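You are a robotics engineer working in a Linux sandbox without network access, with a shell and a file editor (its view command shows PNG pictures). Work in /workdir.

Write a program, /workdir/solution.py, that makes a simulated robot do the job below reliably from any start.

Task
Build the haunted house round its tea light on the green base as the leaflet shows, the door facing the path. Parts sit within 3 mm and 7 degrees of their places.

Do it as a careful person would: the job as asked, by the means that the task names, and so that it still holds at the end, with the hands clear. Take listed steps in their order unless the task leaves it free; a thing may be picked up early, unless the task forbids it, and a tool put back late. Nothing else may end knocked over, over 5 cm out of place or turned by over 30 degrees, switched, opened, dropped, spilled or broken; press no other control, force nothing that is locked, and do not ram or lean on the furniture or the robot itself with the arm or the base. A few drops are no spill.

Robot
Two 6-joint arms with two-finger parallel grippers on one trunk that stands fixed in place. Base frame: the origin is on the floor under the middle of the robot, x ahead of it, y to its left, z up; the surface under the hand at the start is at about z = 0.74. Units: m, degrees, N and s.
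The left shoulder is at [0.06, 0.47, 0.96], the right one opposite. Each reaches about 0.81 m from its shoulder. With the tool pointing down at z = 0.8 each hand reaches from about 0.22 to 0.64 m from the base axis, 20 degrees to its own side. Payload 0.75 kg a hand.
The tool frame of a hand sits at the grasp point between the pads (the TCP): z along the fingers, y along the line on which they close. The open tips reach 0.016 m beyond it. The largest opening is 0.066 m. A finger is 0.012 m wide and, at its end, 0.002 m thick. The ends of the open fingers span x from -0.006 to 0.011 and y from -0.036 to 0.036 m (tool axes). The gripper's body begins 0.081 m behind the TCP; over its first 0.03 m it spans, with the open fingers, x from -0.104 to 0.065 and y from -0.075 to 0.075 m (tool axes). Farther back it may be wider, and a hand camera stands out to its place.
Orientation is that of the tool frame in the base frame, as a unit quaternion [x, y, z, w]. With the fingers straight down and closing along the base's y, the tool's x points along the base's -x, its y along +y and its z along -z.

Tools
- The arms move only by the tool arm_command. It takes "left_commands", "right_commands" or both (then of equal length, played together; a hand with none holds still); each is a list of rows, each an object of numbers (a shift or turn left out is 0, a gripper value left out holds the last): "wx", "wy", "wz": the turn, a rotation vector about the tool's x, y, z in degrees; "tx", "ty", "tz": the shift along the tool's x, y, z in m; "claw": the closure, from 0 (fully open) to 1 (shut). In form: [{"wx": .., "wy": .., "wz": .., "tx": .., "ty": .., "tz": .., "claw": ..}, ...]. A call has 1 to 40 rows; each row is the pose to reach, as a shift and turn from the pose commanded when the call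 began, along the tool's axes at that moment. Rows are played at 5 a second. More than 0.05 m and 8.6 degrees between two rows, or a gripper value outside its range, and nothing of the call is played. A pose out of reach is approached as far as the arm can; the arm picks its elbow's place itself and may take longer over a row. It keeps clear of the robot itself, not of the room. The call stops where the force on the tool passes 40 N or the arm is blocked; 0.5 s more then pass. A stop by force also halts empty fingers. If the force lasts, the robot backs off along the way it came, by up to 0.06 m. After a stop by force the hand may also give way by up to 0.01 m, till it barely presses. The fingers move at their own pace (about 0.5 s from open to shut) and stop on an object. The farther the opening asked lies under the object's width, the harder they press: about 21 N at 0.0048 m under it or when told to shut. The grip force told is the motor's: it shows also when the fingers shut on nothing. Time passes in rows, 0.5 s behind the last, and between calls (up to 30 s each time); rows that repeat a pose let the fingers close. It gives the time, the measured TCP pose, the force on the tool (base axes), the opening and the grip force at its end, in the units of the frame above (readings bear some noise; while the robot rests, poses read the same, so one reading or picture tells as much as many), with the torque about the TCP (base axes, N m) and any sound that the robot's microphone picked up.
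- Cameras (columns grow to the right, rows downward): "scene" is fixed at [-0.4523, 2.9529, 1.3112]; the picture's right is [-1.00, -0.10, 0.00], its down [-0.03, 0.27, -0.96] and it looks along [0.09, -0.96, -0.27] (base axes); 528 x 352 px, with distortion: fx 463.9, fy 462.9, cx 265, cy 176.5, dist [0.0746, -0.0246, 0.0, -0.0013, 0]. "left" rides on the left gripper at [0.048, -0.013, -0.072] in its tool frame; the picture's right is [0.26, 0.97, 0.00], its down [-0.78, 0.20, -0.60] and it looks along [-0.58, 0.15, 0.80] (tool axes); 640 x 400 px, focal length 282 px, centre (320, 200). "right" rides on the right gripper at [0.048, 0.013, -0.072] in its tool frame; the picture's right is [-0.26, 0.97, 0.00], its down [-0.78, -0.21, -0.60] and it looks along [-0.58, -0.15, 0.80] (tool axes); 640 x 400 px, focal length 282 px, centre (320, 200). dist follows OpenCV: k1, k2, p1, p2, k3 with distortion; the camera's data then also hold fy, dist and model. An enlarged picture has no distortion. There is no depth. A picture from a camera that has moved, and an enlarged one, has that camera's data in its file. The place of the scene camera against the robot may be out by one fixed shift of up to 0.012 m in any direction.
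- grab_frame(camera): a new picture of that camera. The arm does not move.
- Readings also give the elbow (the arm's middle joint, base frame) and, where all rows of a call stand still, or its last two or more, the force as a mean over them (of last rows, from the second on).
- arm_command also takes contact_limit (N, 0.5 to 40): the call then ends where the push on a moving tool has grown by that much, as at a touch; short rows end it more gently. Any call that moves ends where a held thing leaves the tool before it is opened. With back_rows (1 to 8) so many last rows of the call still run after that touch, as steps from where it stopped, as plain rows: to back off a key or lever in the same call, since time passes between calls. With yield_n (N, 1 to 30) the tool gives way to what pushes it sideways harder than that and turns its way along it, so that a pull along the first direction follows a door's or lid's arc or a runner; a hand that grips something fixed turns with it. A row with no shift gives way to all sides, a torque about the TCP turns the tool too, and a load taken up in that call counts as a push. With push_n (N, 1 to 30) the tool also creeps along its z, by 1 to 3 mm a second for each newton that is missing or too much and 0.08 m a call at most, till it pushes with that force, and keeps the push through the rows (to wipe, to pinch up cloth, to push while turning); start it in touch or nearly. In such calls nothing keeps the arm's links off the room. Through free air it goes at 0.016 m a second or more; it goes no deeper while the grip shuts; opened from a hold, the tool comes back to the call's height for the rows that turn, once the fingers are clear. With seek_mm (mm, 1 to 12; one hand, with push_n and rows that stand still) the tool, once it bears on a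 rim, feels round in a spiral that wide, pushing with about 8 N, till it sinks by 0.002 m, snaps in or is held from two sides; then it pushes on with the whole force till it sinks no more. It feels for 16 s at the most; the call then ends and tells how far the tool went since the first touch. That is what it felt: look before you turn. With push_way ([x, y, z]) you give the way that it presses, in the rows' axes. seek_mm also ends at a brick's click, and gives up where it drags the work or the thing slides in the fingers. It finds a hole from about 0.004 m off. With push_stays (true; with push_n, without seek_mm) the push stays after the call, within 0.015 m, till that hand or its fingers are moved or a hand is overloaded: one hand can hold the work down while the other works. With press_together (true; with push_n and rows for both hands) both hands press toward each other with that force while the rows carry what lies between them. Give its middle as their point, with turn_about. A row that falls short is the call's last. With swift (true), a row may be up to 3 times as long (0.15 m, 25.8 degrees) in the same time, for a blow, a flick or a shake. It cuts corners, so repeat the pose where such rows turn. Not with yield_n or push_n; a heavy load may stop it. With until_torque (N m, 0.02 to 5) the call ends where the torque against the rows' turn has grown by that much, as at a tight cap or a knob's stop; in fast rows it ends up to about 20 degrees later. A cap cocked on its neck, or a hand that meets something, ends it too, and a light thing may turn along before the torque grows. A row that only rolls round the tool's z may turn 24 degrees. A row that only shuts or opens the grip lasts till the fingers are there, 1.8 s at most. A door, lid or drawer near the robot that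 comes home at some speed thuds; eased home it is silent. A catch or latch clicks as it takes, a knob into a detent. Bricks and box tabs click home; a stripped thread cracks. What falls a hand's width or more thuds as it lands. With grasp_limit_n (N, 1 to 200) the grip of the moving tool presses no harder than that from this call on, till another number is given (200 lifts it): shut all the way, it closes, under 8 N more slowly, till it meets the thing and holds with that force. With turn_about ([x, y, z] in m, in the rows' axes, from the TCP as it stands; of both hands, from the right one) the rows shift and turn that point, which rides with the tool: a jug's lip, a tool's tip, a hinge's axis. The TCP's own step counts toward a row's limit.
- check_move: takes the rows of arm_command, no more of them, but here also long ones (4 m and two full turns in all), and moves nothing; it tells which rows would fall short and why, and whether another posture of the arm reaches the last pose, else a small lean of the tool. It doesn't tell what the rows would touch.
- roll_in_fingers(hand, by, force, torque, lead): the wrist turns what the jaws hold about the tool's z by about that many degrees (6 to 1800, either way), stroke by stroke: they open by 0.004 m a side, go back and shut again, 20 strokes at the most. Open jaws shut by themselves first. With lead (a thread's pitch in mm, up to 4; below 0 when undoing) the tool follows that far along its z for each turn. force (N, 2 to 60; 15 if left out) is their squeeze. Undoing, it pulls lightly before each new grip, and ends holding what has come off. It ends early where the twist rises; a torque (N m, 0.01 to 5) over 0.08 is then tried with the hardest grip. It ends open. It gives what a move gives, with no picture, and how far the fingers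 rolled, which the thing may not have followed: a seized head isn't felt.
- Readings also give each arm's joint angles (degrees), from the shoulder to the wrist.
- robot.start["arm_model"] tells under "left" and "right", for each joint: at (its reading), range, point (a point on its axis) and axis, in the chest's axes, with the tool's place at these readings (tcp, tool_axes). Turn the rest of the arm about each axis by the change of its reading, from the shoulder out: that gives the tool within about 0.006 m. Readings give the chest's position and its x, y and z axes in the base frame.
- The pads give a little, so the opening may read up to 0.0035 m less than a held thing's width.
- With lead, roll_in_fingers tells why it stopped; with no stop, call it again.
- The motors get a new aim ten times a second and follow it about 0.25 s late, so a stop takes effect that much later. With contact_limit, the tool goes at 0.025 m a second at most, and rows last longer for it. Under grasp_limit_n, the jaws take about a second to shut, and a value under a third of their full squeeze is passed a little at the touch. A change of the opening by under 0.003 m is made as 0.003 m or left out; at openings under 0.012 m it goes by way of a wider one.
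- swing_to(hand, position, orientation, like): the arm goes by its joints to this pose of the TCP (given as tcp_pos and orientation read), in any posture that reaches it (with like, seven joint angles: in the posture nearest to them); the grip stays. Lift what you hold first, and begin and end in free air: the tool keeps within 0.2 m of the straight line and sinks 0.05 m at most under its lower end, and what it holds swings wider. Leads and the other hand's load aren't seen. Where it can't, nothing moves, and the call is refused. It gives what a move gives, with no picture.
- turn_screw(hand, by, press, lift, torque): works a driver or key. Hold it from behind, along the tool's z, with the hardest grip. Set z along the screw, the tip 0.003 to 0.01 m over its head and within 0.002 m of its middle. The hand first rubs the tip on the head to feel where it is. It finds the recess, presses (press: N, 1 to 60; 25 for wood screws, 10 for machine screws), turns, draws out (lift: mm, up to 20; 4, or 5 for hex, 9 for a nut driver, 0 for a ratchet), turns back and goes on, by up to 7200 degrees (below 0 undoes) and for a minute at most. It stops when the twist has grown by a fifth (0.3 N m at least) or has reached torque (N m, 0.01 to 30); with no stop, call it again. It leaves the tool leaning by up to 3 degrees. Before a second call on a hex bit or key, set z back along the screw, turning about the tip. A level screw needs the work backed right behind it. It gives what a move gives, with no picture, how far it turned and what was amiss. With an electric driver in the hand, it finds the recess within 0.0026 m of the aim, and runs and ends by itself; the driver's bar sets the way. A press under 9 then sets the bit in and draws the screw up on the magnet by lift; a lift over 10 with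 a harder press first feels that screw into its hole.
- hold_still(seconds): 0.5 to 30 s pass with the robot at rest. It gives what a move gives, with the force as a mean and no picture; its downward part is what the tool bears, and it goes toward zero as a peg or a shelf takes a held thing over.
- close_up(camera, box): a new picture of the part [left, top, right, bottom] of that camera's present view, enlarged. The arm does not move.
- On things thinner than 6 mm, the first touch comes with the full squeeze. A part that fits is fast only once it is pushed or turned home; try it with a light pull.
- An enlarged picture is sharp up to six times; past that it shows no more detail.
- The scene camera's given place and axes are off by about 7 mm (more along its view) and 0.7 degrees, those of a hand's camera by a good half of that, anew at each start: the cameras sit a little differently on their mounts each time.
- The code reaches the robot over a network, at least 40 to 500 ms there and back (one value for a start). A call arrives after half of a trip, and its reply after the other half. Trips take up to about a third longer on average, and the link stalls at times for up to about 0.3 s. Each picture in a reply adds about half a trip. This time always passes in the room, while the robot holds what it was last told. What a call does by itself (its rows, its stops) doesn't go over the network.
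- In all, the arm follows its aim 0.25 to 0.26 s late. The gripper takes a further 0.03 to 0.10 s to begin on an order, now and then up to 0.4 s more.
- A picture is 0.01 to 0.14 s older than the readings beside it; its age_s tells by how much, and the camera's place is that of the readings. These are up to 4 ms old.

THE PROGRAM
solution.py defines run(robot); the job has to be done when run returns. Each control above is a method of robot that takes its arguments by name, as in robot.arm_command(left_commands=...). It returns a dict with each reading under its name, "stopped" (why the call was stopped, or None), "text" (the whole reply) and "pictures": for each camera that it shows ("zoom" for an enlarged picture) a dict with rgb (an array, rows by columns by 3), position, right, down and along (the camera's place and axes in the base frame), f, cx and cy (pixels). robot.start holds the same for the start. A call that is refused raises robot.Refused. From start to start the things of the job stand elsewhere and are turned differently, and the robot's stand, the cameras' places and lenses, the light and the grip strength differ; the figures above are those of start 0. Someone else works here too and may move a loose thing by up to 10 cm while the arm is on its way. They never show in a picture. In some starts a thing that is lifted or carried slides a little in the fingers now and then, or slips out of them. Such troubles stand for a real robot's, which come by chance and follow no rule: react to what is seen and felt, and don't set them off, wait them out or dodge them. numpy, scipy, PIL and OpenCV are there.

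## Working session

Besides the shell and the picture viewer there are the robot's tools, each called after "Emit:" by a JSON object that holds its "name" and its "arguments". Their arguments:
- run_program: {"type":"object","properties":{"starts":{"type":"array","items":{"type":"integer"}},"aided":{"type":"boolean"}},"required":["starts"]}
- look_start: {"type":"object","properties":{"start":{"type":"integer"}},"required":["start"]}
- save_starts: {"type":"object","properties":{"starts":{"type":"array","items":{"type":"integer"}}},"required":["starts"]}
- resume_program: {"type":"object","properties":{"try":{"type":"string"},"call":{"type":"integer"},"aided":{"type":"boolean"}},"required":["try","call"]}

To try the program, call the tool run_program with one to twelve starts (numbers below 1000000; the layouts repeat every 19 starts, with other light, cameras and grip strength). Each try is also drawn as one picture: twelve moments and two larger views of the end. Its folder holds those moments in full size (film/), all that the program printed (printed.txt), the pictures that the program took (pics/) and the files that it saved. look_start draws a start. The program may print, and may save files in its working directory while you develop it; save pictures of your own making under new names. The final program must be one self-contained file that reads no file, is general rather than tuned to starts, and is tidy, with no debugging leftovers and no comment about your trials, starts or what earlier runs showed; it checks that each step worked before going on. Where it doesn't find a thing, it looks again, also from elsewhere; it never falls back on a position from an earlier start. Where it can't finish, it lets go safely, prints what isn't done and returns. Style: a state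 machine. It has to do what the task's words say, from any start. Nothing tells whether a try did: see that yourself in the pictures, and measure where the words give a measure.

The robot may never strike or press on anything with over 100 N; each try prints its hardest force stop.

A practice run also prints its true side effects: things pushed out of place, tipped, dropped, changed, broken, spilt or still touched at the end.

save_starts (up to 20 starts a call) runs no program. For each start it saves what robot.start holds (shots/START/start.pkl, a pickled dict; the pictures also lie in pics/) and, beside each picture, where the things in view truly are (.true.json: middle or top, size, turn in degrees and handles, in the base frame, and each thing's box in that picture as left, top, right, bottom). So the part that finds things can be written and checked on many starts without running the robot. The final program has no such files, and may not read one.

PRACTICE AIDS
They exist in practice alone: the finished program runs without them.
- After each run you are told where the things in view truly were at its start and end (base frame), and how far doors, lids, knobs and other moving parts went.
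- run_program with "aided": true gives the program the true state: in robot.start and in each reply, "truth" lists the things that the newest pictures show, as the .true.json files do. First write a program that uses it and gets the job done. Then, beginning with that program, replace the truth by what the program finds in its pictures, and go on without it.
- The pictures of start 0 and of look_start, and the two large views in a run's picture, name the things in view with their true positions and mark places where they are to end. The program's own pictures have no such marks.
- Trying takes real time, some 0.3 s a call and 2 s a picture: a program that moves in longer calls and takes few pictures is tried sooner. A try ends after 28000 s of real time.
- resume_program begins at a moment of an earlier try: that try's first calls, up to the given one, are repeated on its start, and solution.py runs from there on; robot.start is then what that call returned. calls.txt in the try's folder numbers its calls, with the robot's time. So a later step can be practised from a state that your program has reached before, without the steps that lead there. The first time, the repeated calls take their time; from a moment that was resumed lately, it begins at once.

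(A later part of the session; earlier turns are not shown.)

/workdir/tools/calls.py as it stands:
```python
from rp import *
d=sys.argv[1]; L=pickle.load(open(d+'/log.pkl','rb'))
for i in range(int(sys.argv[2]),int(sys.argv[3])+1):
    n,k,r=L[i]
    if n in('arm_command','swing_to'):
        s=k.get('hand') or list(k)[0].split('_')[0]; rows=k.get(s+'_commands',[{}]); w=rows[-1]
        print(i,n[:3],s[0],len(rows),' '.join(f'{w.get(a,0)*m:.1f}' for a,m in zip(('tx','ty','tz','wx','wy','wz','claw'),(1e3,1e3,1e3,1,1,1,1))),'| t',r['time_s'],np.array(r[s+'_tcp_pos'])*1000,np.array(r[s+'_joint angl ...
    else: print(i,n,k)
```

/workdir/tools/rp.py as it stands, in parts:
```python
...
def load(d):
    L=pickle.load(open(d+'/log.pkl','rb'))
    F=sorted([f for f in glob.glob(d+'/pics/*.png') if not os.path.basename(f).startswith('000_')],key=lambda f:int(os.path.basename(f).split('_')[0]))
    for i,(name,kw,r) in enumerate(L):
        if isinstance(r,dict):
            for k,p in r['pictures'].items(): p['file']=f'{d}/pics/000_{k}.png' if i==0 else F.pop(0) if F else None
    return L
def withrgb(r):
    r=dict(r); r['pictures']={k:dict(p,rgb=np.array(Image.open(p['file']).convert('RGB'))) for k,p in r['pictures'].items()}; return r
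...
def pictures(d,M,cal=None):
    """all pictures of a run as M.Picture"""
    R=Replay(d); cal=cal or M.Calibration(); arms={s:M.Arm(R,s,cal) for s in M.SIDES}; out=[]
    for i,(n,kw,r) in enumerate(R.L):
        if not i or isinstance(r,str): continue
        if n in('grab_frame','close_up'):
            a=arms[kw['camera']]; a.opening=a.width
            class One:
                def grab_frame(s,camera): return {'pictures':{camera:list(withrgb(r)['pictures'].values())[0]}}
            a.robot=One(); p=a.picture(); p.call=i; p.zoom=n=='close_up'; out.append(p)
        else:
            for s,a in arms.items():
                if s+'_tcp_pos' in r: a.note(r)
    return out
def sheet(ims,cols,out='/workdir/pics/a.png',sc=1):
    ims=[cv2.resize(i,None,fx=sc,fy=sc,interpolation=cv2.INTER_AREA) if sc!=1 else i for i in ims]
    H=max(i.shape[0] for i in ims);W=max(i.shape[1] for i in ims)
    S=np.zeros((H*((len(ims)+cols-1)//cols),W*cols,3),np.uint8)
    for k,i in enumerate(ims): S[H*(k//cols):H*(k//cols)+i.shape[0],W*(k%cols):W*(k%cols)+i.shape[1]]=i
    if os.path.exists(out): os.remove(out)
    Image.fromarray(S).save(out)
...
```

View /workdir/pics/a.png

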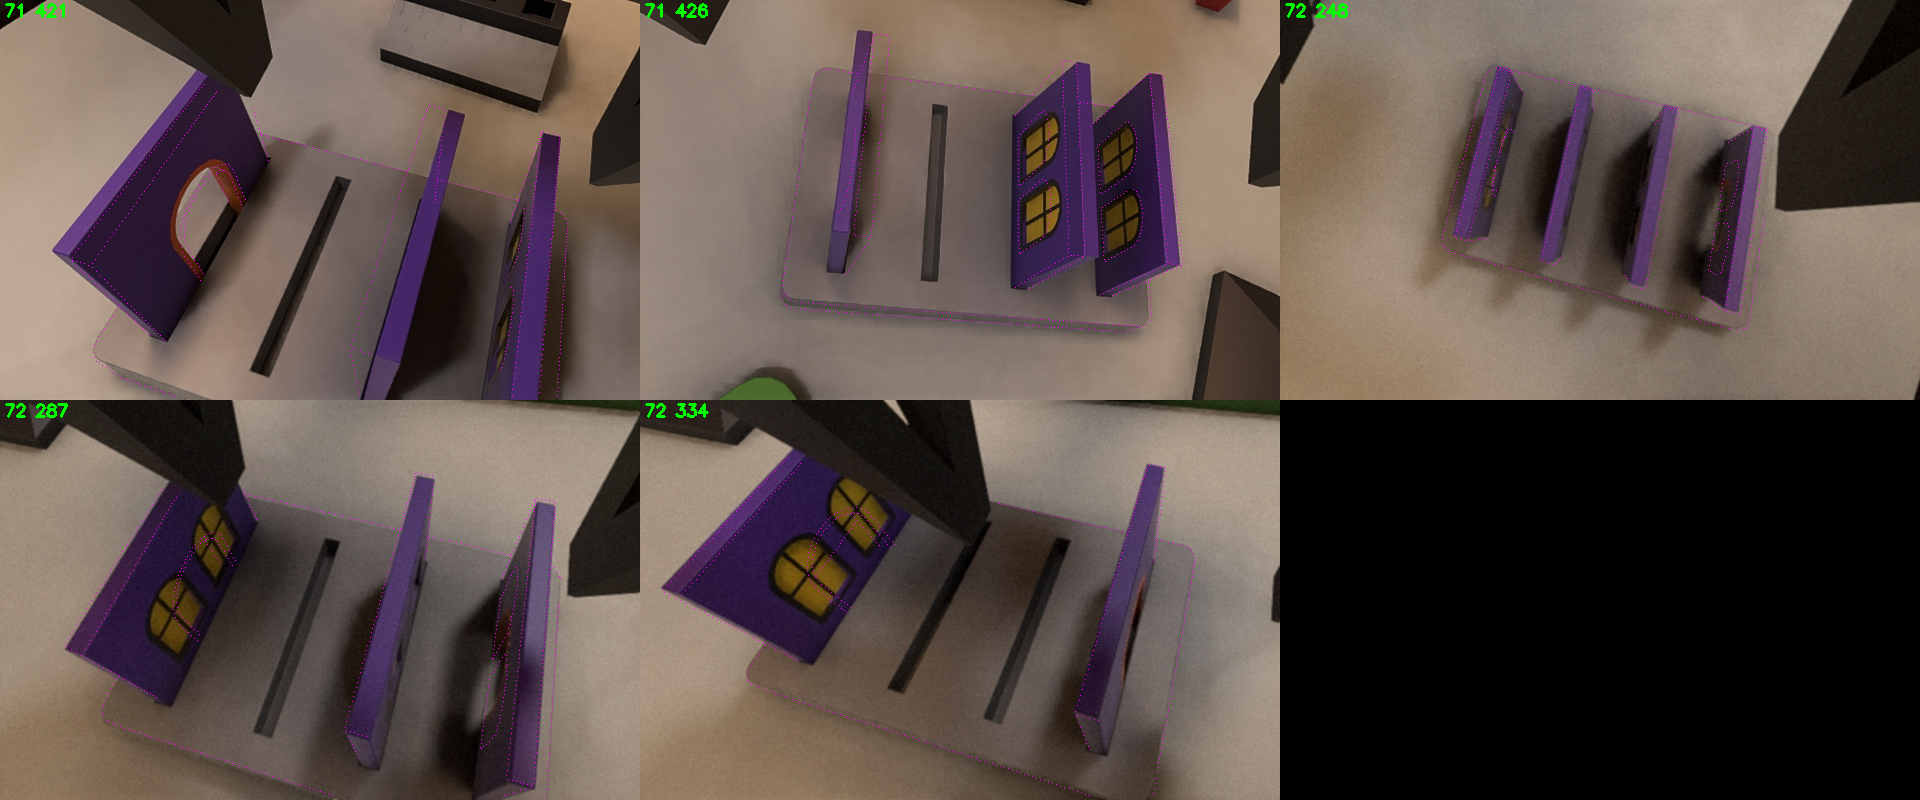

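```bash
cd /workdir && n=$(grep -n "DROPPED grave" runs/026_start70/trace.txt | cut -d: -f1); sed -n "$((n-8)),\$p" runs/026_start70/trace.txt | cut -c1-200 | head -60; cat runs/026_start70/printed.txt
```

```text
 656    gauge 11
 656 == choose t=1069 cpu=138
 656 == approach t=1069 cpu=138 gravestone right cost 0.09 tilt 20 w 8+11 at [378.1 -16.2 744.6] -93 to [289.6 82.4 745.2]
 659    fit post holder: s0.89 n212 d[-1.0 0.1 -0.2][0.3 -0.1 0.1]
 659    refit post holder True [432.9 -73.5 740.2] -93.2 lean 0.3
 659 == grasp t=1080 cpu=139
 666    homed [-0.28 0.59 -0.51] in 3
 667 == carry t=1091 cpu=139 width 7.0
 669 DROPPED gravestone row 1/14 at [374.8 3.3 814.2]
 671 SETBACK dropped
 671 == recover t=1096 cpu=139
 676 == choose t=1103 cpu=139
 676 == search t=1103 cpu=139
 676    try_seats gravestone False
 676    cand gravestone 
 678    cand gravestone [342 -91 753] l90 s0.55 w-0.0 t0.64 | [321 9 753] l90 s0.49 w-0.7 t0.18 | [353 -55 740] l0 s0.48 w-0.8 t0.98
 679       match l0 s0.48 n73 w-0.6 t0.86
 679       match l90 s0.41 n74 w-1.2 t0.91
 679       match l90 s0.42 n117 w-1.4 t0.99
 679       match l90 s0.45 n16 w-0.4 t0.34
 679       match l90 s0.70 n16 w0.6 t0.32
 681       tumble [368.7 -113.5 744.2] l82 s0.64 n24 w0.5 t0.77
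 681    confirm gravestone False 
 685    cand gravestone [416 90 753] l90 s0.53 w-0.3 t0.33 | [209 -195 740] l0 s0.48 w-1.0 t0.27 | [198 -166 744] l90 s0.47 w-1.1 t0.41
 686       match l1 s0.37 n118 w-2.0 t0.36
 686       match l90 s0.44 n130 w-1.3 t0.25
 686       match l90 s0.46 n130 w-1.1 t0.20
 686       match l90 s0.44 n46 w-0.7 t0.62
 686       match l90 s0.38 n46 w-1.2 t0.62
 688       tumble [409.3 90.4 724.2] l54 s0.79 n63 w1.9 t0.61
 688    confirm gravestone False 
 692    cand gravestone [173 -122 753] l90 s0.76 w1.0 t0.97 | [402 60 744] l90 s0.49 w-0.5 t0.22 | [626 77 744] l90 s0.67 w1.1 t0.38
 694       match l0 s0.36 n71 w-1.6 t0.03
 694       match l90 s0.39 n79 w-1.5 t0.03
 694       match l90 s0.40 n78 w-1.3 t0.02
 694       match l90 s0.23 n124 w-3.5 t0.01
 694       match l90 s0.23 n124 w-3.6 t0.01
 694    confirm gravestone False 
 698    cand gravestone [347 43 753] l90 s0.55 w0.0 t0.26 | [363 41 753] l90 s0.55 w-0.0 t0.79 | [194 -23 740] l0 s0.72 w1.2 t0.97
 699       match l0 s0.48 n62 w-0.5 t0.63
 699       match l90 s0.39 n79 w-1.5 t0.33
 699       match l90 s0.39 n80 w-1.4 t0.09
 699       match l90 s0.59 n33 w0.3 t0.94
 699       match l90 s0.55 n34 w0.0 t0.92
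 700       tumble [373.7 46.1 737.2] l88 s0.59 n118 w0.4 t0.97
 700    confirm gravestone False 
 700    no way left [-103 25 91 55 75 159] [-40 45 66 -59 52 156]
 705    cand gravestone [468 9 744] l90 s0.00 w-0.0 t0.80 | [430 -320 754] l90 s0.59 w0.5 t0.55 | [352 -356 744] l90 s0.49 w-0.9 t0.00
 707       match l0 s0.39 n115 w-1.8 t0.22
 707       match l90 s0.41 n121 w-1.6 t0.25
 707       match l90 s0.42 n120 w-1.4 t0.23
 707       match l90 s0.55 n45 w0.0 t0.52
 707       match l90 s0.56 n71 w0.1 t0.63
 709       tumble [429.3 2.6 731.3] l89 s0.87 n48 w2.2 t0.96
 709    confirm gravestone False 
 711       match l0 s0.40 n127 w-1.6 t0.42
 711       match l90 s0.41 n136 w-1.7 t0.43
 711       match l90 s0.43 n137 w-1.4 t0.52
 711       match l90 s0.36 n140 w-2.2 t0.42
 711       match l90 s0.42 n124 w-1.4 t0.53
test drop window wall [393 290 764]
Setback: dropped
test drop bat [420 113 937]
Setback: dropped
test drop gravestone [375 3 814]
Setback: dropped
Not done: gravestone.
```

```bash
cd /workdir && cat runs/026_start76/printed.txt; n=$(grep -n "DROPPED post" runs/026_start76/trace.txt | cut -d: -f1); sed -n "$((n-3)),\$p" runs/026_start76/trace.txt | cut -c1-200 | head -70
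```

```text
test drop post [538 -169 895]
Setback: dropped
Setback: the post was not gripped well
Setback: the post did not go in
Not done: post, window wall, window wall, window wall, door wall, upper storey, roof, chimney, chimney, bat, tree, gravestone.
 133    homed [-0.36 0.79 0.32] in 2
 134 == carry t=349 cpu=73 width 15.1
 134    no low route
 136 DROPPED post row 17/57 at [538.4 -169.0 894.9]
 138 SETBACK dropped
 138 == recover t=361 cpu=75
 143 == choose t=370 cpu=75
 143 == search t=370 cpu=75
 143    try_seats post False
 143    cand post 
 145    cand post [639 -142 747] l90 s0.63 w0.9 t0.99 | [249 -139 748] l90 s0.48 w-0.7 t0.79 | [263 -7 748] l90 s0.44 w-1.3 t0.63
 146       match l0 s0.31 n264 w-3.8 t0.35
 146       match l90 s0.96 n235 w6.3 t1.00
 146       match l180 s0.32 n222 w-3.4 t0.41
 146    confirm post True [638.3 -141.9 747.1] -172 l90
 146 == choose t=370 cpu=77
 146 == approach t=370 cpu=79 post right cost 0.09 tilt 30 w 16+11 at [507.8 -184.5 744.6] -91 to [424.9 50.8 743.9]
 148    fit post holder: s0.73 n562 d[0.6 -0.2 -0.4][-0.1 -0.0 -0.3]
 148    refit post holder True [449.0 -250.6 740.3] -90.9 lean 0.1
 148 == grasp t=382 cpu=79
 153    homed [3.59 2.63 19.56] in 1
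 154 SETBACK the post was not gripped well
 154 == recover t=394 cpu=80
 158 == choose t=401 cpu=80
 158 == approach t=401 cpu=82 post right cost 0.09 tilt 30 w 16+11 at [507.3 -229.5 744.2] -91 to [424.9 50.8 743.9]
 160    fit post holder: s0.84 n575 d[-0.5 0.1 0.2][-0.1 0.1 -0.1]
 160    refit post holder True [449.1 -250.0 740.6] -91.0 lean 0.2
 160 == grasp t=405 cpu=82
 166    homed [0.66 -0.21 0.31] in 2
 167 == carry t=418 cpu=82 width 15.1
 167    no low route
 169 == aim t=428 cpu=83 width 15.1
 171    fit post: s0.86 n218 d[0.0 -0.4 -0.3][-0.1 0.2 -0.0]
 171    fit base: s0.96 n463 d[0.3 -0.5 0.1][-0.0 0.0 0.1]
 171 == insert t=428 cpu=84
 174    probe1 belief [-0.1 -0.8 23.0] seen [-0.5 -1.2 22.5] part [-0.4 -0.0 -0.4] seat [0.0 0.4 0.1] rot [-0.3 0.1 0.1] s0.85 0.96
 183    lower e10 left 8.5 n9 [-0.6 -1.6 5.8]0.8 [0.2 -0.7 2.4]0.2 [0.6 -0.3 1.8]1.0 [1.0 0.7 1.7]0.7 [-0.1 -0.5 0.8]0.0 [-0.5 -0.9 -0.3]0.5 [-0.1 -0.7 -0.8]0.6 [-0.2 -0.5 -1.1]1.2 [-0.1 1.1 -1.5]8.5
 185    probe2 belief [0.8 1.1 8.5] seen [0.5 0.5 7.7] part [-0.4 -0.2 -0.6] seat [-0.0 0.5 0.2] rot [-0.4 0.4 0.0] s0.83 0.97
 186 SETBACK the post did not go in
 186 == carry t=449 cpu=84 width 15.1
 188 == aim t=453 cpu=84 width 15.1
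 190    fit post: s0.83 n216 d[-0.0 0.1 0.3][0.1 -0.1 0.1]
 190    fit base: s0.97 n461 d[0.3 -0.5 0.2][-0.0 -0.1 -0.1]
 190 == insert t=453 cpu=84
 193    probe1 belief [-1.0 -1.4 21.5] seen [-1.1 -1.7 21.0] part [-0.1 -0.2 -0.4] seat [-0.1 0.1 0.1] rot [-0.5 0.3 0.0] s0.85 0.96
 202    lower e10 left 0.3 n9 [-0.2 -0.7 5.3]0.8 [0.0 -0.5 2.0]-0.1 [0.3 -0.4 1.2]0.8 [0.1 -0.4 -0.6]0.7 [0.4 0.1 -1.6]0.1 [0.5 0.2 -1.6]-0.1 [0.5 -0.1 -1.8]-1.3 [0.2 -0.1 -5.3]0.0 [1.1 0.5 -9.7]3.3
 204    probe2 belief [0.2 0.5 0.3] seen [0.3 0.1 -0.1] part [-0.1 -0.1 -0.3] seat [-0.1 0.3 0.1] rot [-1.0 0.7 0.1] s0.81 0.97
 204 == release t=471 cpu=84
 207 == check t=479 cpu=84
 209    fit base: s0.93 n879 d[0.1 0.4 -0.1][0.1 0.0 -0.0]
 209    fit base: s0.94 n666 d[-0.0 0.0 -0.0][-0.0 -0.0 0.0]
 209    fit post: s0.83 n210 d[-0.1 -0.2 0.1][-0.2 0.1 0.1]
 209    gauge 11
 209 == choose t=479 cpu=85
 209 == approach t=479 cpu=86 post right cost 0.04 tilt 20 w 16+11 at [508.2 -185.1 744.4] -91 to [353.7 55.0 744.2]
 212    fit post holder: s0.86 n413 d[0.2 -0.6 -0.2][0.2 0.0 0.0]
 212    refit post holder True [448.5 -250.2 740.4] -90.9 lean 0.0
 212 == grasp t=491 cpu=87
 218    homed [-0.11 0.38 0.00] in 2
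 219 == carry t=505 cpu=87 width 15.1
 221 == aim t=514 cpu=87 width 15.1
 223    fit post: s0.93 n306 d[0.7 0.0 -0.2][-0.2 -0.6 -0.6]
 223    fit base: s0.93 n931 d[-0.1 -0.5 -0.4][0.0 0.1 -0.0]
 223 == insert t=514 cpu=87
 226    probe1 belief [-0.1 -0.9 22.9] seen [-0.1 -1.3 22.3] part [-0.1 -0.2 -0.2] seat [-0.1 0.2 0.4] rot [-0.3 0.1 -0.1] s0.90 0.92
 238    lower e10 left 0.1 n12 [0.7 -0.3 6.4]1.1 [0.1 -0.9 3.3]1.6 [-0.1 -0.8 1.9]0.6 [0.1 0.2 1.2]-0.1 [0.5 0.7 1.1]0.5 [0.2 0.1 0.7]-0.6 [-0.4 -0.3 -1.3]1.7 [0.3 0.5 -1.8]1.7 [0.2 0.1 -4.2]0.0 [0.0 
 240    probe2 belief [0.4 -0.1 0.1] seen [0.2 0.2 0.2] part [-0.2 0.4 0.3] seat [-0.0 0.1 0.3] rot [-0.3 0.3 0.2] s0.89 0.91
 240 == release t=535 cpu=87
 243 == check t=543 cpu=87
 245    fit base: s0.92 n1396 d[0.2 0.2 -0.1][0.0 0.0 -0.0]
```

```bash
cd /workdir && tail -n 12 runs/026_start76/trace.txt | cut -c1-200; cd tools;  python calls.py ../runs/026_start76 148 155 | cut -c1-250; cd ..; ls runs/026_start70/film; python - <<'E'
from PIL import Image
a=Image.open('/workdir/runs/026_start70/film.png'); print(a.size)
E
```

```text
 278    probe2 belief [-0.1 0.0 0.7] seen [-0.7 -0.8 0.4] part [-0.5 -0.5 -0.1] seat [0.1 0.2 0.2] rot [-0.8 1.1 -0.1] s0.81 0.93
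 278 == release t=602 cpu=89
 281 == check t=610 cpu=89
 283    fit base: s0.91 n1620 d[0.3 0.0 -0.2][0.1 -0.1 -0.0]
 283    fit base: s0.94 n1333 d[0.1 0.0 0.0][-0.0 0.1 0.1]
 283    fit post: s0.83 n287 d[-0.3 -0.1 0.1][0.1 0.0 0.1]
 283    gauge 11
 283 == choose t=610 cpu=90
 283 == choose t=610 cpu=90
 283 == give_up t=610 cpu=102
 283 == park t=610 cpu=102
 285 == report t=635 cpu=102
148 close_up {'camera': 'right', 'box': [34, 98, 517, 400]}
149 arm r 1 0.0 0.0 0.0 0.0 0.0 0.0 0.6 | t 384.8 [ 504.1 -186.2  851.2] [22.8 35.1 83.9 33.5 54.5 93.8] F [ 3.   2.  -0.7] w 0.027 0.1  
150 arm r 5 8.7 3.0 -12.9 -0.5 0.3 -0.4 0.0 | t 386.8 [ 504.6 -187.4  858.4] [22.8 34.4 83.4 32.5 55.6 94.9] F [ 0.3  0.  -2.2] w 0.027 0.0  
151 arm r 4 -16.3 -7.3 23.4 2.1 -1.1 1.2 0.0 | t 388.6 [ 503.5 -187.5  854.2] [22.8 34.8 83.7 32.8 55.2 94.5] F [-1.  -0.1  1.8] w 0.027 0.0  
152 arm r 5 -13.9 -0.2 26.5 0.1 0.1 -0.1 0.0 | t 390.7 [ 503.9 -186.5  828.6] [22.8 37.3 84.8 34.8 51.9 91.7] F [0.2 0.6 3.7] w 0.027 0.3  
153 arm r 3 -4.3 -0.0 8.8 0.0 0.0 0.0 0.0 | t 392.3 [ 506.6 -183.8  828.4] [22.8 37.4 84.8 35.8 51.  91.3] F [-1.5 -1.5 14.4] w 0.027 0.4  
154 arm r 1 0.0 0.0 0.0 0.0 0.0 0.0 0.6 | t 393.6 [ 506.8 -183.7  828.4] [22.8 37.5 84.8 35.9 51.  91.2] F [-1.4 -1.  13. ] w 0.027 0.2  
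155 arm l 5 -0.1 8.4 -20.4 -0.1 0.3 -0.2 0.0 | t 395.7 [ 490.8  215.8 1088.1] [  22.9   21.2   58.3   19.4   89.2 -146.9] F [-5.1  1.5 -2.2] w 0.066 0.1  
00_0s.png
01_47s.png
02_93s.png
03_180s.png
04_255s.png
05_351s.png
06_435s.png
07_602s.png
08_826s.png
09_1025s.png
10_1198s.png
11_1360s.png
(1280, 1000)
```

```bash
cd /workdir/tools && export OMP_NUM_THREADS=1 && python - <<'E'
from rp import *
ims=[]
for n,calls in ((70,(677,678,679,709)),(76,(146,148))):
    L=load(f'../runs/026_start{n}')
    for c in calls:
        p=list(withrgb(L[c][2])['pictures'].values())[0]; im=np.ascontiguousarray(p['rgb'][::-1,::-1]); cv2.putText(im,f'{n} {c}',(4,16),0,0.55,(0,255,0),2); ims.append(im)
sheet(ims,3,sc=0.9)
E
```

```text
(no output)
```

View /workdir/pics/a.png

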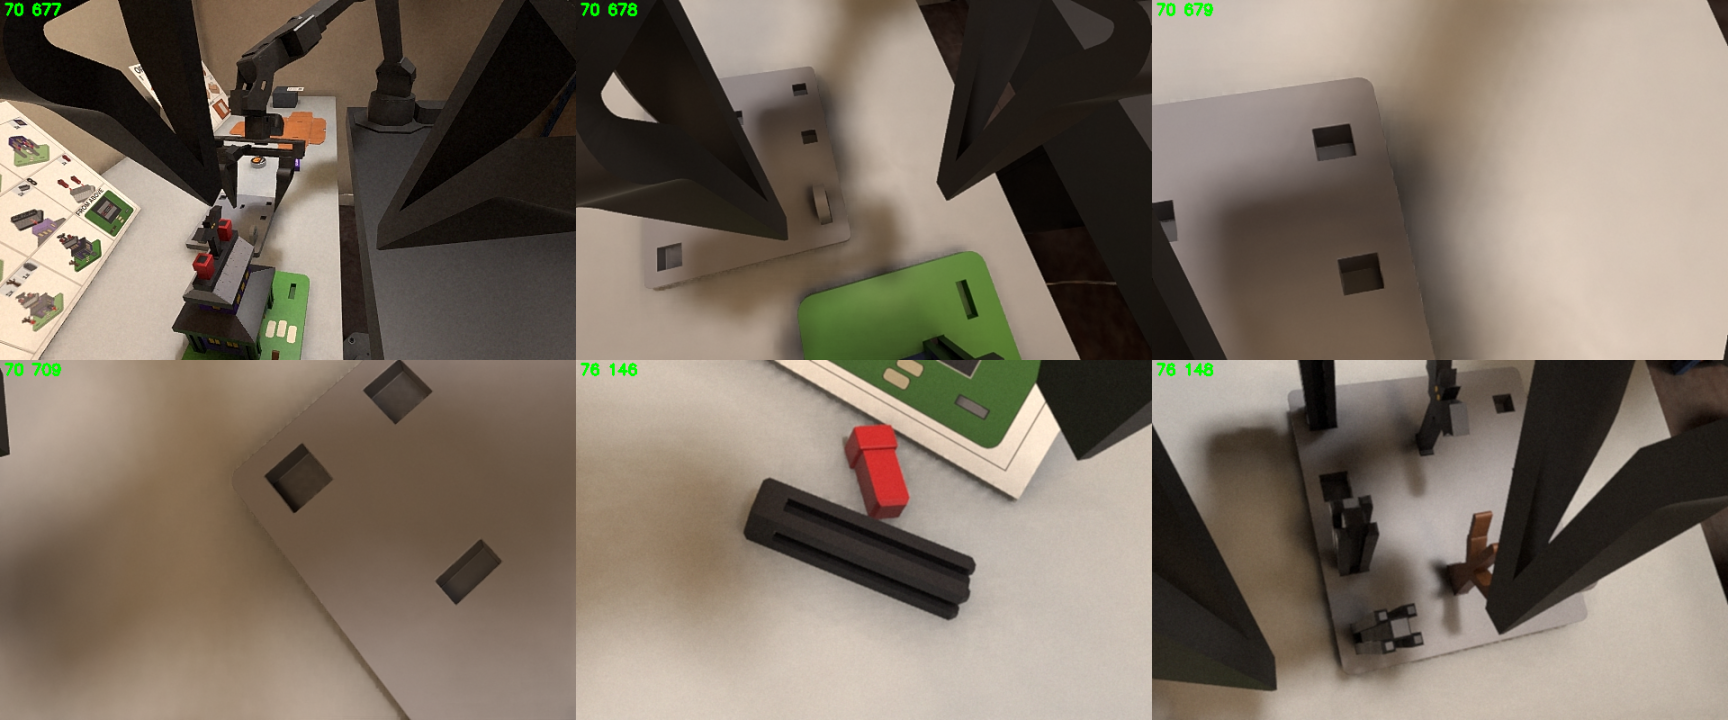

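```bash
cd /workdir && n=$(grep -n "DROPPED bat" runs/026_start69/trace.txt | cut -d: -f1); sed -n "$n,\$p" runs/026_start69/trace.txt | grep -v "match\|probe" | cut -c1-170 | head -120
```

```text
 583 DROPPED bat row 22/25 at [387.5 -22.6 953.4]
 585 SETBACK dropped
 585 == recover t=897 cpu=107
 590 == choose t=903 cpu=107
 590 == search t=903 cpu=107
 591    fit roof: s0.77 n380 d[0.3 0.6 1.0][-0.1 -0.1 0.1]
 591    fit roof: s0.85 n225 d[-0.0 0.1 0.1][0.1 0.1 -0.1]
 591    fit bat: s0.44 n107 d[0.0 -0.6 3.1][-0.2 -0.8 0.1]
 591    gauge 00
 594       tumble [401.3 -21.8 902.9] l165 s0.49 n31 w-0.4 t0.00
 594    confirm bat False 
 594    try_seats bat False
 594    cand bat 
 596    cand bat [158 -196 746] l71 s0.36 w-1.7 t0.97 | [182 -36 746] l71 s0.30 w-2.7 t0.75 | [188 3 746] l71 s0.24 w-3.4 t0.52
 600       tumble [198.3 -223.5 760.4] l67 s0.26 n166 w-3.8 t0.97
 600    confirm bat False 
 604    cand bat [181 -126 746] l71 s0.34 w-2.1 t0.71 | [507 383 744] l90 s0.50 w-0.4 t0.06 | [170 -67 744] l90 s0.30 w-2.9 t0.82
 608    cand bat [379 -156 743] l90 s0.84 w4.0 t0.94 | [282 -188 744] l90 s0.52 w-0.3 t0.39 | [181 -26 745] l71 s0.38 w-2.0 t0.61
 609    confirm bat True [378.9 -155.8 742.8] 86 l90
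 609 == choose t=947 cpu=135
 609 == approach t=947 cpu=136 bat right cost 3.07 tilt 0 w 9+11 at [378.9 -155.8 742.8] 86 to hand
 614    fit bat: s0.80 n181 d[-0.6 -0.9 0.7][0.9 0.1 0.4]
 614    refit bat True [378.2 -156.3 743.6] 86.2 lean 89.1
 614 == grasp t=965 cpu=136
 619    homed [0.03 0.14 0.21] in 2
 620 == carry t=973 cpu=137 width 7.8
 624 == aim t=988 cpu=137 width 7.8
 626    fit bat: s0.82 n288 d[-0.1 -1.6 -0.3][-1.5 0.2 0.1]
 626    fit roof: s0.93 n352 d[0.0 0.2 -0.1][-0.2 -0.2 -0.1]
 626 == insert t=988 cpu=137
 635    lower e10 left 9.3 n6 [0.4 -0.5 10.3]2.2 [1.2 -0.4 4.9]1.6 [1.1 -0.2 3.6]-2.3 [0.1 -0.1 2.1]-2.2 [0.4 -0.1 1.8]-1.6 [0.1 -0.2 -0.7]1.6
 638 SETBACK the bat did not go in
 638 == carry t=998 cpu=137 width 7.8
 640 == aim t=1001 cpu=138 width 7.8
 642    fit bat: s0.82 n290 d[0.2 0.3 0.5][-0.1 0.1 -0.0]
 642    fit roof: s0.93 n340 d[-0.2 -0.2 -0.1][-0.1 0.0 0.0]
 642 == insert t=1001 cpu=138
 654    lower e10 left -0.1 n9 [-0.7 0.5 8.7]2.6 [-0.1 0.0 5.5]-2.2 [1.5 -0.6 2.6]1.6 [-0.1 0.2 0.8]-1.5 [-0.2 0.5 -0.6]-1.0 [-0.0 0.5 -1.3]-1.8 [0.0 0.6 -2.6]-2.4 [-1.0 
 656 == release t=1011 cpu=138
 659 == check t=1016 cpu=138
 661    fit roof: s0.67 n939 d[0.2 0.3 -0.6][0.4 0.3 -0.1]
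 661    fit roof: s0.48 n647 d[-0.2 0.0 0.2][0.1 0.3 0.3]
 661    fit bat: s0.13 n292 d[-0.7 -0.1 -1.2][-0.6 0.3 -0.6]
 661    gauge 01
 663    fit roof: s0.68 n1473 d[-0.0 0.1 -0.1][0.0 0.0 -0.0]
 663    fit roof: s0.65 n1014 d[-0.0 -0.0 0.2][0.1 0.1 0.1]
 663    fit bat: s0.09 n450 d[-0.7 -0.3 -1.0][-0.6 -0.1 -0.1]
 663    gauge 01
 665    fit roof: s0.68 n1968 d[0.0 0.0 -0.0][-0.0 0.0 -0.0]
 665    fit roof: s0.73 n1353 d[-0.0 -0.0 0.1][0.0 0.0 0.1]
 665    fit bat: s0.10 n617 d[-0.0 -1.9 0.9][-2.0 -0.3 -0.4]
 665    gauge 01
 665 SETBACK the bat does not sit well
 665 == choose t=1023 cpu=139
 665 == search t=1023 cpu=139
 666    fit roof: s0.64 n543 d[-0.5 0.7 -0.7][0.1 0.3 -0.5]
 666    fit roof: s0.92 n356 d[-0.1 0.0 0.0][0.0 0.1 -0.2]
 666    fit bat: s0.22 n186 d[0.2 1.3 -0.3][-1.0 0.8 0.2]
 666    gauge 01
 668       tumble [365.9 -3.7 894.6] l90 s0.60 n130 w0.6 t1.00
 668    confirm bat False 
 668    try_seats bat False
 668    cand bat 
 670    cand bat [160 -220 744] l90 s0.49 w-0.4 t0.96 | [518 486 746] l71 s0.60 w0.4 t0.96 | [163 -325 746] l71 s0.43 w-1.1 t0.68
 674       tumble [144.4 -192.4 724.9] l93 s0.43 n158 w-1.5 t0.99
 674    confirm bat False 
 678       tumble [514.0 478.2 798.3] l155 s0.35 n362 w-3.8 t0.85
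 678    confirm bat False 
 682    cand bat [221 -39 744] l90 s0.75 w3.0 t0.86 | [176 -155 744] l90 s0.36 w-2.1 t0.78 | [202 183 746] l71 s0.29 w-2.4 t0.57
 686       tumble [220.2 -38.8 743.4] l90 s0.77 n449 w4.7 t0.78
 686    confirm bat True [220.2 -38.8 743.4] -53 l90
 686 == choose t=1083 cpu=177
 686 == approach t=1083 cpu=178 bat right cost 3.25 tilt 30 w 14+11 at [220.2 -38.8 743.4] -53 to hand
 686    no way right [36 20 100 43 72 121] [65 56 63 12 88 -151]
 692    fit bat: s0.75 n192 d[0.9 0.5 0.8][-0.3 0.2 0.3]
 692    refit bat True [220.1 -40.0 743.9] -52.5 lean 89.9
 692 == grasp t=1111 cpu=179
 698    homed [0.38 0.86 -0.23] in 2
 699 == carry t=1123 cpu=179 width 12.9
 699 == offer t=1123 cpu=180 bat left cost 1.60 tilt 90 w 8+11 at [219.8 -39.7 743.9] -52 to hand
 706    fit bat: s0.28 n161 d[-0.1 1.3 -5.9][3.2 0.7 -0.1]
 706    slid s0.31 n159 d[-0.0 1.5 -6.2][3.5 0.7 -0.4]
 706    fit bat: s0.25 n209 d[0.4 1.1 -1.3][1.3 -0.2 1.6]
 706 == take_over t=1144 cpu=182
 707    homed [-0.52 0.22 0.54] in 0
 710 SETBACK the bat was not taken over
 710 == recover t=1155 cpu=182
 713 == choose t=1159 cpu=182
 713 == carry t=1159 cpu=182 width 66.0
 713 == offer t=1159 cpu=182 bat left cost 1.62 tilt 49 w 8+11 at [312.9 90.5 930.9] 165 to hand
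 718    fit bat: s0.27 n158 d[0.6 0.7 -0.6][1.1 -0.7 -0.8]
 718    slid s0.33 n186 d[-0.1 -0.5 -2.7][1.3 0.8 0.8]
 718    fit bat: s0.26 n222 d[0.1 0.5 -0.7][0.4 0.2 0.3]
 718 == take_over t=1166 cpu=185
 719    homed [0.21 -0.50 0.55] in 0
 722 SETBACK the bat was not taken over
 722 == recover t=1177 cpu=185
 725 == choose t=1182 cpu=185
 725 == carry t=1182 cpu=185 width 66.0
 725 == offer t=1182 cpu=185 bat left cost 1.59 tilt 75 w 8+11 at [315.0 80.9 940.6] -159 to hand
 725    no low route
 731    fit bat: s0.35 n178 d[0.7 0.0 0.9][0.6 -1.9 -0.3]
 731    slid s0.38 n182 d[-0.0 0.1 3.7][1.2 0.3 1.6]
 731    fit bat: s0.32 n183 d[-0.3 -0.2 0.2][0.3 0.7 -0.7]
 731 == take_over t=1208 cpu=188
 735    homed [-0.24 0.43 0.07] in 3
 738 SETBACK the bat was not taken over
 738 == recover t=1221 cpu=188
 741 == choose t=1226 cpu=188
 741 == carry t=1226 cpu=188 width 66.0
 741 == offer t=1226 cpu=188 bat left cost 1.60 tilt 60 w 8+11 at [317.4 -78.7 952.5] 78 to hand
 746    fit bat: s0.43 n177 d[-0.2 -0.4 1.3][-1.4 -0.2 -0.5]
 746    slid s0.46 n173 d[-0.3 0.3 0.6][-0.2 -2.1 0.4]
 746    fit bat: s0.44 n172 d[-0.1 -0.4 0.6][-0.0 -0.3 0.1]
 746 == take_over t=1232 cpu=190
 747    homed [-0.61 -0.09 -0.55] in 0
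 750 SETBACK the bat was not taken over
 750 == recover t=1243 cpu=190
 753 == choose t=1248 cpu=190
 753 == carry t=1248 cpu=190 width 66.0
```

```bash
cd /workdir/tools && export OMP_NUM_THREADS=1 && cat > pic.py <<'E'
"""pic.py run start:call,call ... -> pics/a.png"""
from rp import *
ims=[]
for a in sys.argv[2:]:
    n,calls=a.split(':'); L=load(f'../runs/{int(sys.argv[1]):03d}_start{n}')
    for c in map(int,calls.split(',')):
        while not L[c][2]['pictures'] or L[c][0] not in ('grab_frame','close_up'): c-=1
        p=list(withrgb(L[c][2])['pictures'].values())[0]; im=np.ascontiguousarray(p['rgb'][::-1,::-1]); cv2.putText(im,f'{n} {c}',(4,16),0,0.55,(0,255,0),2); ims.append(im)
sheet(ims,3,sc=0.8)
E
python pic.py 26 69:625,660,692,705,706,718; sed -n '/ 753 == carry/,$p' ../runs/026_start69/trace.txt | grep -v "match\|probe" | cut -c1-170 | grep "fit bat\|slid\|SETB\|offer" | tail -32
```

```text
 810    fit bat: s0.22 n188 d[-1.8 -0.1 0.6][1.1 1.0 -1.0]
 810    slid s0.27 n190 d[-1.9 -1.0 3.9][-2.7 0.0 -2.5]
 810    fit bat: s0.27 n189 d[-0.2 -0.3 0.6][0.0 0.0 -0.8]
 817 SETBACK the bat was not taken over
 820 == offer t=1408 cpu=208 bat left cost 1.69 tilt 37 w 8+11 at [404.5 -162.2 957.9] 85 to hand
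 826    fit bat: s0.28 n184 d[-0.2 1.4 1.9][2.5 -0.4 -0.1]
 826    slid s0.37 n289 d[0.7 0.5 -0.5][0.6 -2.0 2.4]
 826    fit bat: s0.35 n290 d[0.2 0.5 -0.6][-0.2 -0.1 0.1]
 826 SETBACK the bat has turned in the hand
 826 == offer t=1422 cpu=211 bat left cost 1.60 tilt 63 w 8+11 at [315.9 -62.2 922.3] -80 to hand
 831    fit bat: s0.32 n240 d[-0.1 1.6 -0.8][1.4 -0.7 -1.2]
 831    slid s0.32 n240 d[-0.1 1.6 -0.8][1.4 -0.7 -1.2]
 831    fit bat: s0.30 n242 d[0.1 0.1 -0.1][0.0 -0.4 -0.3]
 842    fit bat: s0.28 n245 d[-3.0 0.5 -0.1][0.9 2.0 2.5]
 842    slid s0.36 n263 d[1.1 2.2 0.1][1.6 -0.6 3.1]
 842    fit bat: s0.36 n265 d[-2.1 -0.0 -0.5][0.0 1.6 -0.1]
 845    fit bat: s0.37 n246 d[-1.7 -0.0 0.5][0.1 1.1 0.3]
 845    slid s0.80 n291 d[3.6 0.2 -0.9][0.2 -5.1 -0.2]
 845    fit bat: s0.78 n292 d[-0.3 -0.0 0.1][0.1 0.1 -0.1]
 862 SETBACK the bat did not go in
 867    fit bat: s0.78 n313 d[-0.6 -0.4 0.6][0.0 0.7 -1.1]
 891    fit bat: s0.84 n283 d[-0.1 0.5 0.0][0.5 0.1 -0.1]
 921 SETBACK the gravestone did not go in
 932    slid s0.81 n106 d[-0.4 -0.3 -2.9][0.1 -1.1 0.4]
 957 SETBACK the gravestone does not sit well
 973 SETBACK dropped
1000 == offer t=1691 cpu=249 tree left cost 1.75 tilt 90 w 8+11 at [334.7 -181.3 743.4] 157 to hand
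1006    slid s0.75 n213 d[-0.4 5.7 -0.5][9.1 -0.2 0.7]
1048 == offer t=1778 cpu=255 gravestone left cost 4.01 tilt 178 w 26+11 at [435.5 -100.0 754.8] 166 to hand
1063 == offer t=1810 cpu=256 gravestone right cost 1.78 tilt 118 w 8+11 at [479.0 -49.6 932.0] 160 to hand
1081    slid s0.77 n101 d[5.9 -0.2 0.7][-0.3 -7.8 0.2]
1103    fit bat: s0.79 n218 d[0.1 0.9 -0.1][0.2 0.1 -0.2]
```

View /workdir/pics/a.png

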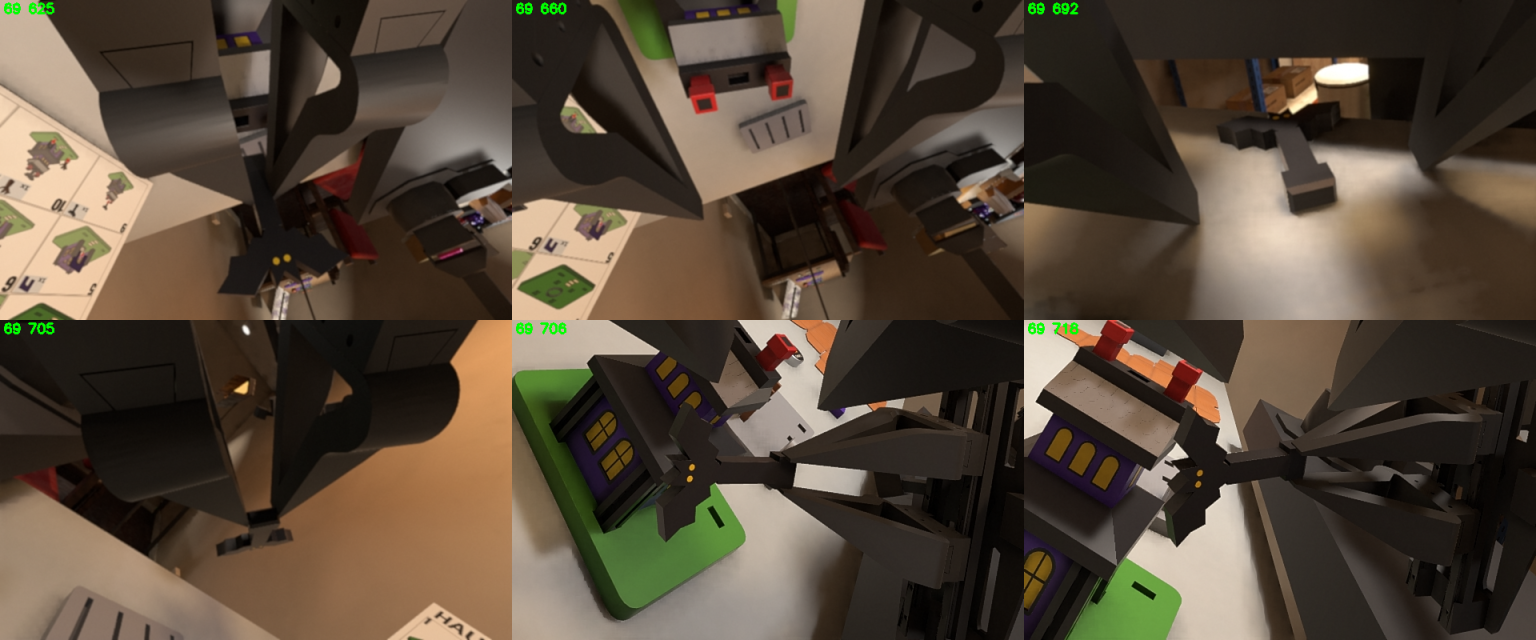

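```bash
cd /workdir && sed -n '/ 921 SETBACK/,/ 973 SETBACK/p' runs/026_start69/trace.txt | cut -c1-330 | grep -v match | head -40; sed -n '/ 8[0-9][0-9] == approach.*gravestone/,/ 921 SETB/p' runs/026_start69/trace.txt | cut -c1-330; cat tools/ins.py
```

```text
 921 SETBACK the gravestone did not go in
 921 == carry t=1552 cpu=221 width 6.8
 924 == aim t=1557 cpu=221 width 6.8
 926    fit gravestone: s0.84 n82 d[-0.8 -0.1 -0.6][-0.1 1.2 -0.2]
 926    fit base: s0.70 n1145 d[-0.0 0.2 -0.0][0.0 -0.1 0.0]
 926    fit gravestone: s0.85 n83 d[-0.6 -0.1 -2.2][0.0 -0.3 -0.1]
 926    fit base: s0.57 n1143 d[-0.4 0.2 0.1][0.1 0.3 0.1]
 929    fit gravestone: s0.84 n103 d[0.8 -1.3 -0.9][-1.0 0.3 0.7]
 929    fit base: s0.72 n1208 d[1.9 -0.2 -1.4][0.1 -1.3 0.3]
 929    fit gravestone: s0.91 n106 d[0.7 -0.6 -1.1][-0.2 -0.6 0.4]
 929    fit base: s0.56 n1209 d[-0.5 0.0 0.3][0.1 0.3 0.2]
 932    fit gravestone: s0.70 n106 d[0.6 -0.4 -1.8][0.1 -0.8 0.6]
 932    fit base: s0.59 n1269 d[-0.7 -0.1 -0.5][-0.2 0.4 -0.1]
 932    slid s0.81 n106 d[-0.4 -0.3 -2.9][0.1 -1.1 0.4]
 932    fit base: s0.47 n970 d[-0.8 2.3 -0.8][0.1 0.4 -0.4]
 932    refit base True [382.0 -39.4 738.9] -13.2 lean 0.3
 932    fit gravestone: s0.80 n107 d[-0.1 0.1 1.4][-0.1 -0.0 0.2]
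 932    fit base: s0.73 n1235 d[-0.1 -1.0 2.0][-0.1 -0.0 0.1]
 932 == insert t=1570 cpu=225
 935    probe1 belief [-2.0 -1.3 22.3] seen [-0.9 -0.7 25.3] part [1.0 0.8 2.2] seat [-0.1 0.1 -0.8] rot [-0.3 0.5 0.0] s0.96 0.73
 946    lower e10 left 6.6 n11 [-0.4 -0.2 6.8]0.0 [-0.4 -0.3 4.1]0.3 [-0.8 -0.5 1.5]1.1 [0.2 0.1 0.8]0.5 [-0.2 -0.0 -0.2]0.7 [0.5 0.4 -0.8]1.4 [1.3 0.4 -1.9]0.1 [1.4 0.4 -1.9]0.4 [2.2 1.2 -2.5]0.6 [2.8 1.7 -3.2]5.2 [2.9 1.8 -3.4]12.3
 948    probe2 belief [2.9 1.8 6.6] seen [3.7 2.6 9.0] part [0.8 0.7 1.5] seat [-0.0 -0.2 -1.0] rot [0.5 0.7 -0.4] s0.88 0.73
 948 == release t=1583 cpu=225
 951 == check t=1589 cpu=225
 953    fit base: s0.72 n1316 d[0.2 0.3 -0.2][-0.2 0.1 -0.2]
 953    fit base: s0.74 n1262 d[-0.0 -0.0 -0.1][-0.0 0.0 0.0]
 953    fit gravestone: s0.61 n105 d[2.7 2.2 2.8][-0.6 0.5 -0.8]
 953    gauge 00
 955    fit base: s0.70 n1949 d[-0.1 0.0 0.1][0.0 0.1 0.0]
 955    fit base: s0.71 n1849 d[-0.0 0.0 -0.0][-0.0 0.0 0.0]
 955    fit gravestone: s0.61 n133 d[1.7 -0.7 1.1][-3.9 1.2 -3.3]
 955    gauge 00
 957    fit base: s0.71 n2671 d[-0.1 0.1 0.1][0.1 0.1 0.1]
 957    fit base: s0.73 n2514 d[0.0 0.0 -0.0][0.0 -0.0 0.0]
 957    fit gravestone: s0.45 n216 d[-0.5 -0.3 1.8][-3.5 0.5 -3.0]
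 957    gauge 01
 957 SETBACK the gravestone does not sit well
 957 == choose t=1600 cpu=229
 957 == search t=1600 cpu=229
 958    fit base: s0.69 n759 d[0.9 0.2 -0.5][0.5 0.2 0.0]
 891 == approach t=1511 cpu=219 gravestone right cost 0.36 tilt 20 w 8+11 at [297.8 -222.5 745.2] -90 to [431.8 -101.5 744.2]
 894    fit post holder: s0.86 n187 d[-1.0 0.1 -0.7][0.2 0.1 -0.2]
 894    refit post holder True [356.3 -276.2 740.4] -89.8 lean 0.2
 894 == grasp t=1517 cpu=219
 899    homed [-0.61 -0.18 0.32] in 2
 900 == carry t=1525 cpu=219 width 6.8
 903 == aim t=1535 cpu=219 width 6.8
 905    fit gravestone: s0.86 n82 d[0.2 0.2 0.6][0.1 0.5 -0.5]
 905    fit base: s0.62 n1108 d[-0.1 -1.4 1.1][-0.4 0.3 -0.2]
 905    fit base: s0.58 n863 d[1.3 -0.6 -0.5][-0.6 0.4 -0.3]
 905    refit base True [382.4 -39.5 739.8] -13.2 lean 1.5
 905    fit gravestone: s0.81 n81 d[0.1 -0.2 2.5][-0.3 1.8 -1.0]
 905    fit base: s0.71 n1132 d[0.3 -0.7 2.7][0.1 0.2 -0.3]
 905 == insert t=1535 cpu=221
 908    probe1 belief [0.2 -0.9 24.0] seen [0.7 -1.3 21.2] part [0.0 -0.1 -3.1] seat [-0.5 0.3 -0.3] rot [0.1 -1.4 -0.2] s0.88 0.60
 918    lower e10 left 12.0 n10 [0.1 -0.9 8.2]2.1 [0.1 -0.7 3.9]-0.1 [0.6 -0.2 2.3]0.6 [0.9 0.1 2.2]5.3 [1.0 0.2 2.2]4.1 [1.0 0.2 2.2]4.4 [0.9 0.3 2.1]5.5 [1.0 0.2 2.2]4.0 [1.0 0.2 2.2]2.7 [1.5 0.6 2.0]7.6
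 920    probe2 belief [1.5 0.6 12.0] seen [1.8 0.2 10.0] part [-0.2 0.2 -2.5] seat [-0.4 0.5 -0.6] rot [-0.1 -1.3 0.1] s0.91 0.58
 921 SETBACK the gravestone did not go in
import sys,re,glob,numpy as np
ok=bad=0; N=[]
for d in sorted(x[:-10] for x in glob.glob(f'/workdir/runs/{sys.argv[1]}_*/trace.txt')):
    T=open(d+'/trace.txt').read().split('\n'); what=''
    for i,l in enumerate(T):
        if '== approach' in l: what=re.sub(r'.*cpu=\d+ ','',l).split(' at ')[0]
        if ' lower ' in l:
            N.append(int(re.search(r' n(\d+)',l)[1]))
            if 'did not go in' in T[i+1]:
                bad+=1; f=[x for x in T[max(i-4,0):i] if ' fit ' in x][-2:]
                if len(sys.argv)>2: print(d[-2:],l[:5],what,'|',' '.join(re.sub(r'.*: ','',x) for x in f),'\n     ',re.sub(r'.*lower ','',l)[:14],' '.join(re.findall(r'\[[^]]*\][-\d.]+',l)[-8:]))
            else: ok+=1
print('ok',ok,'bad',bad,'calls',np.mean(N),np.percentile(N,[50,90,100]))
```

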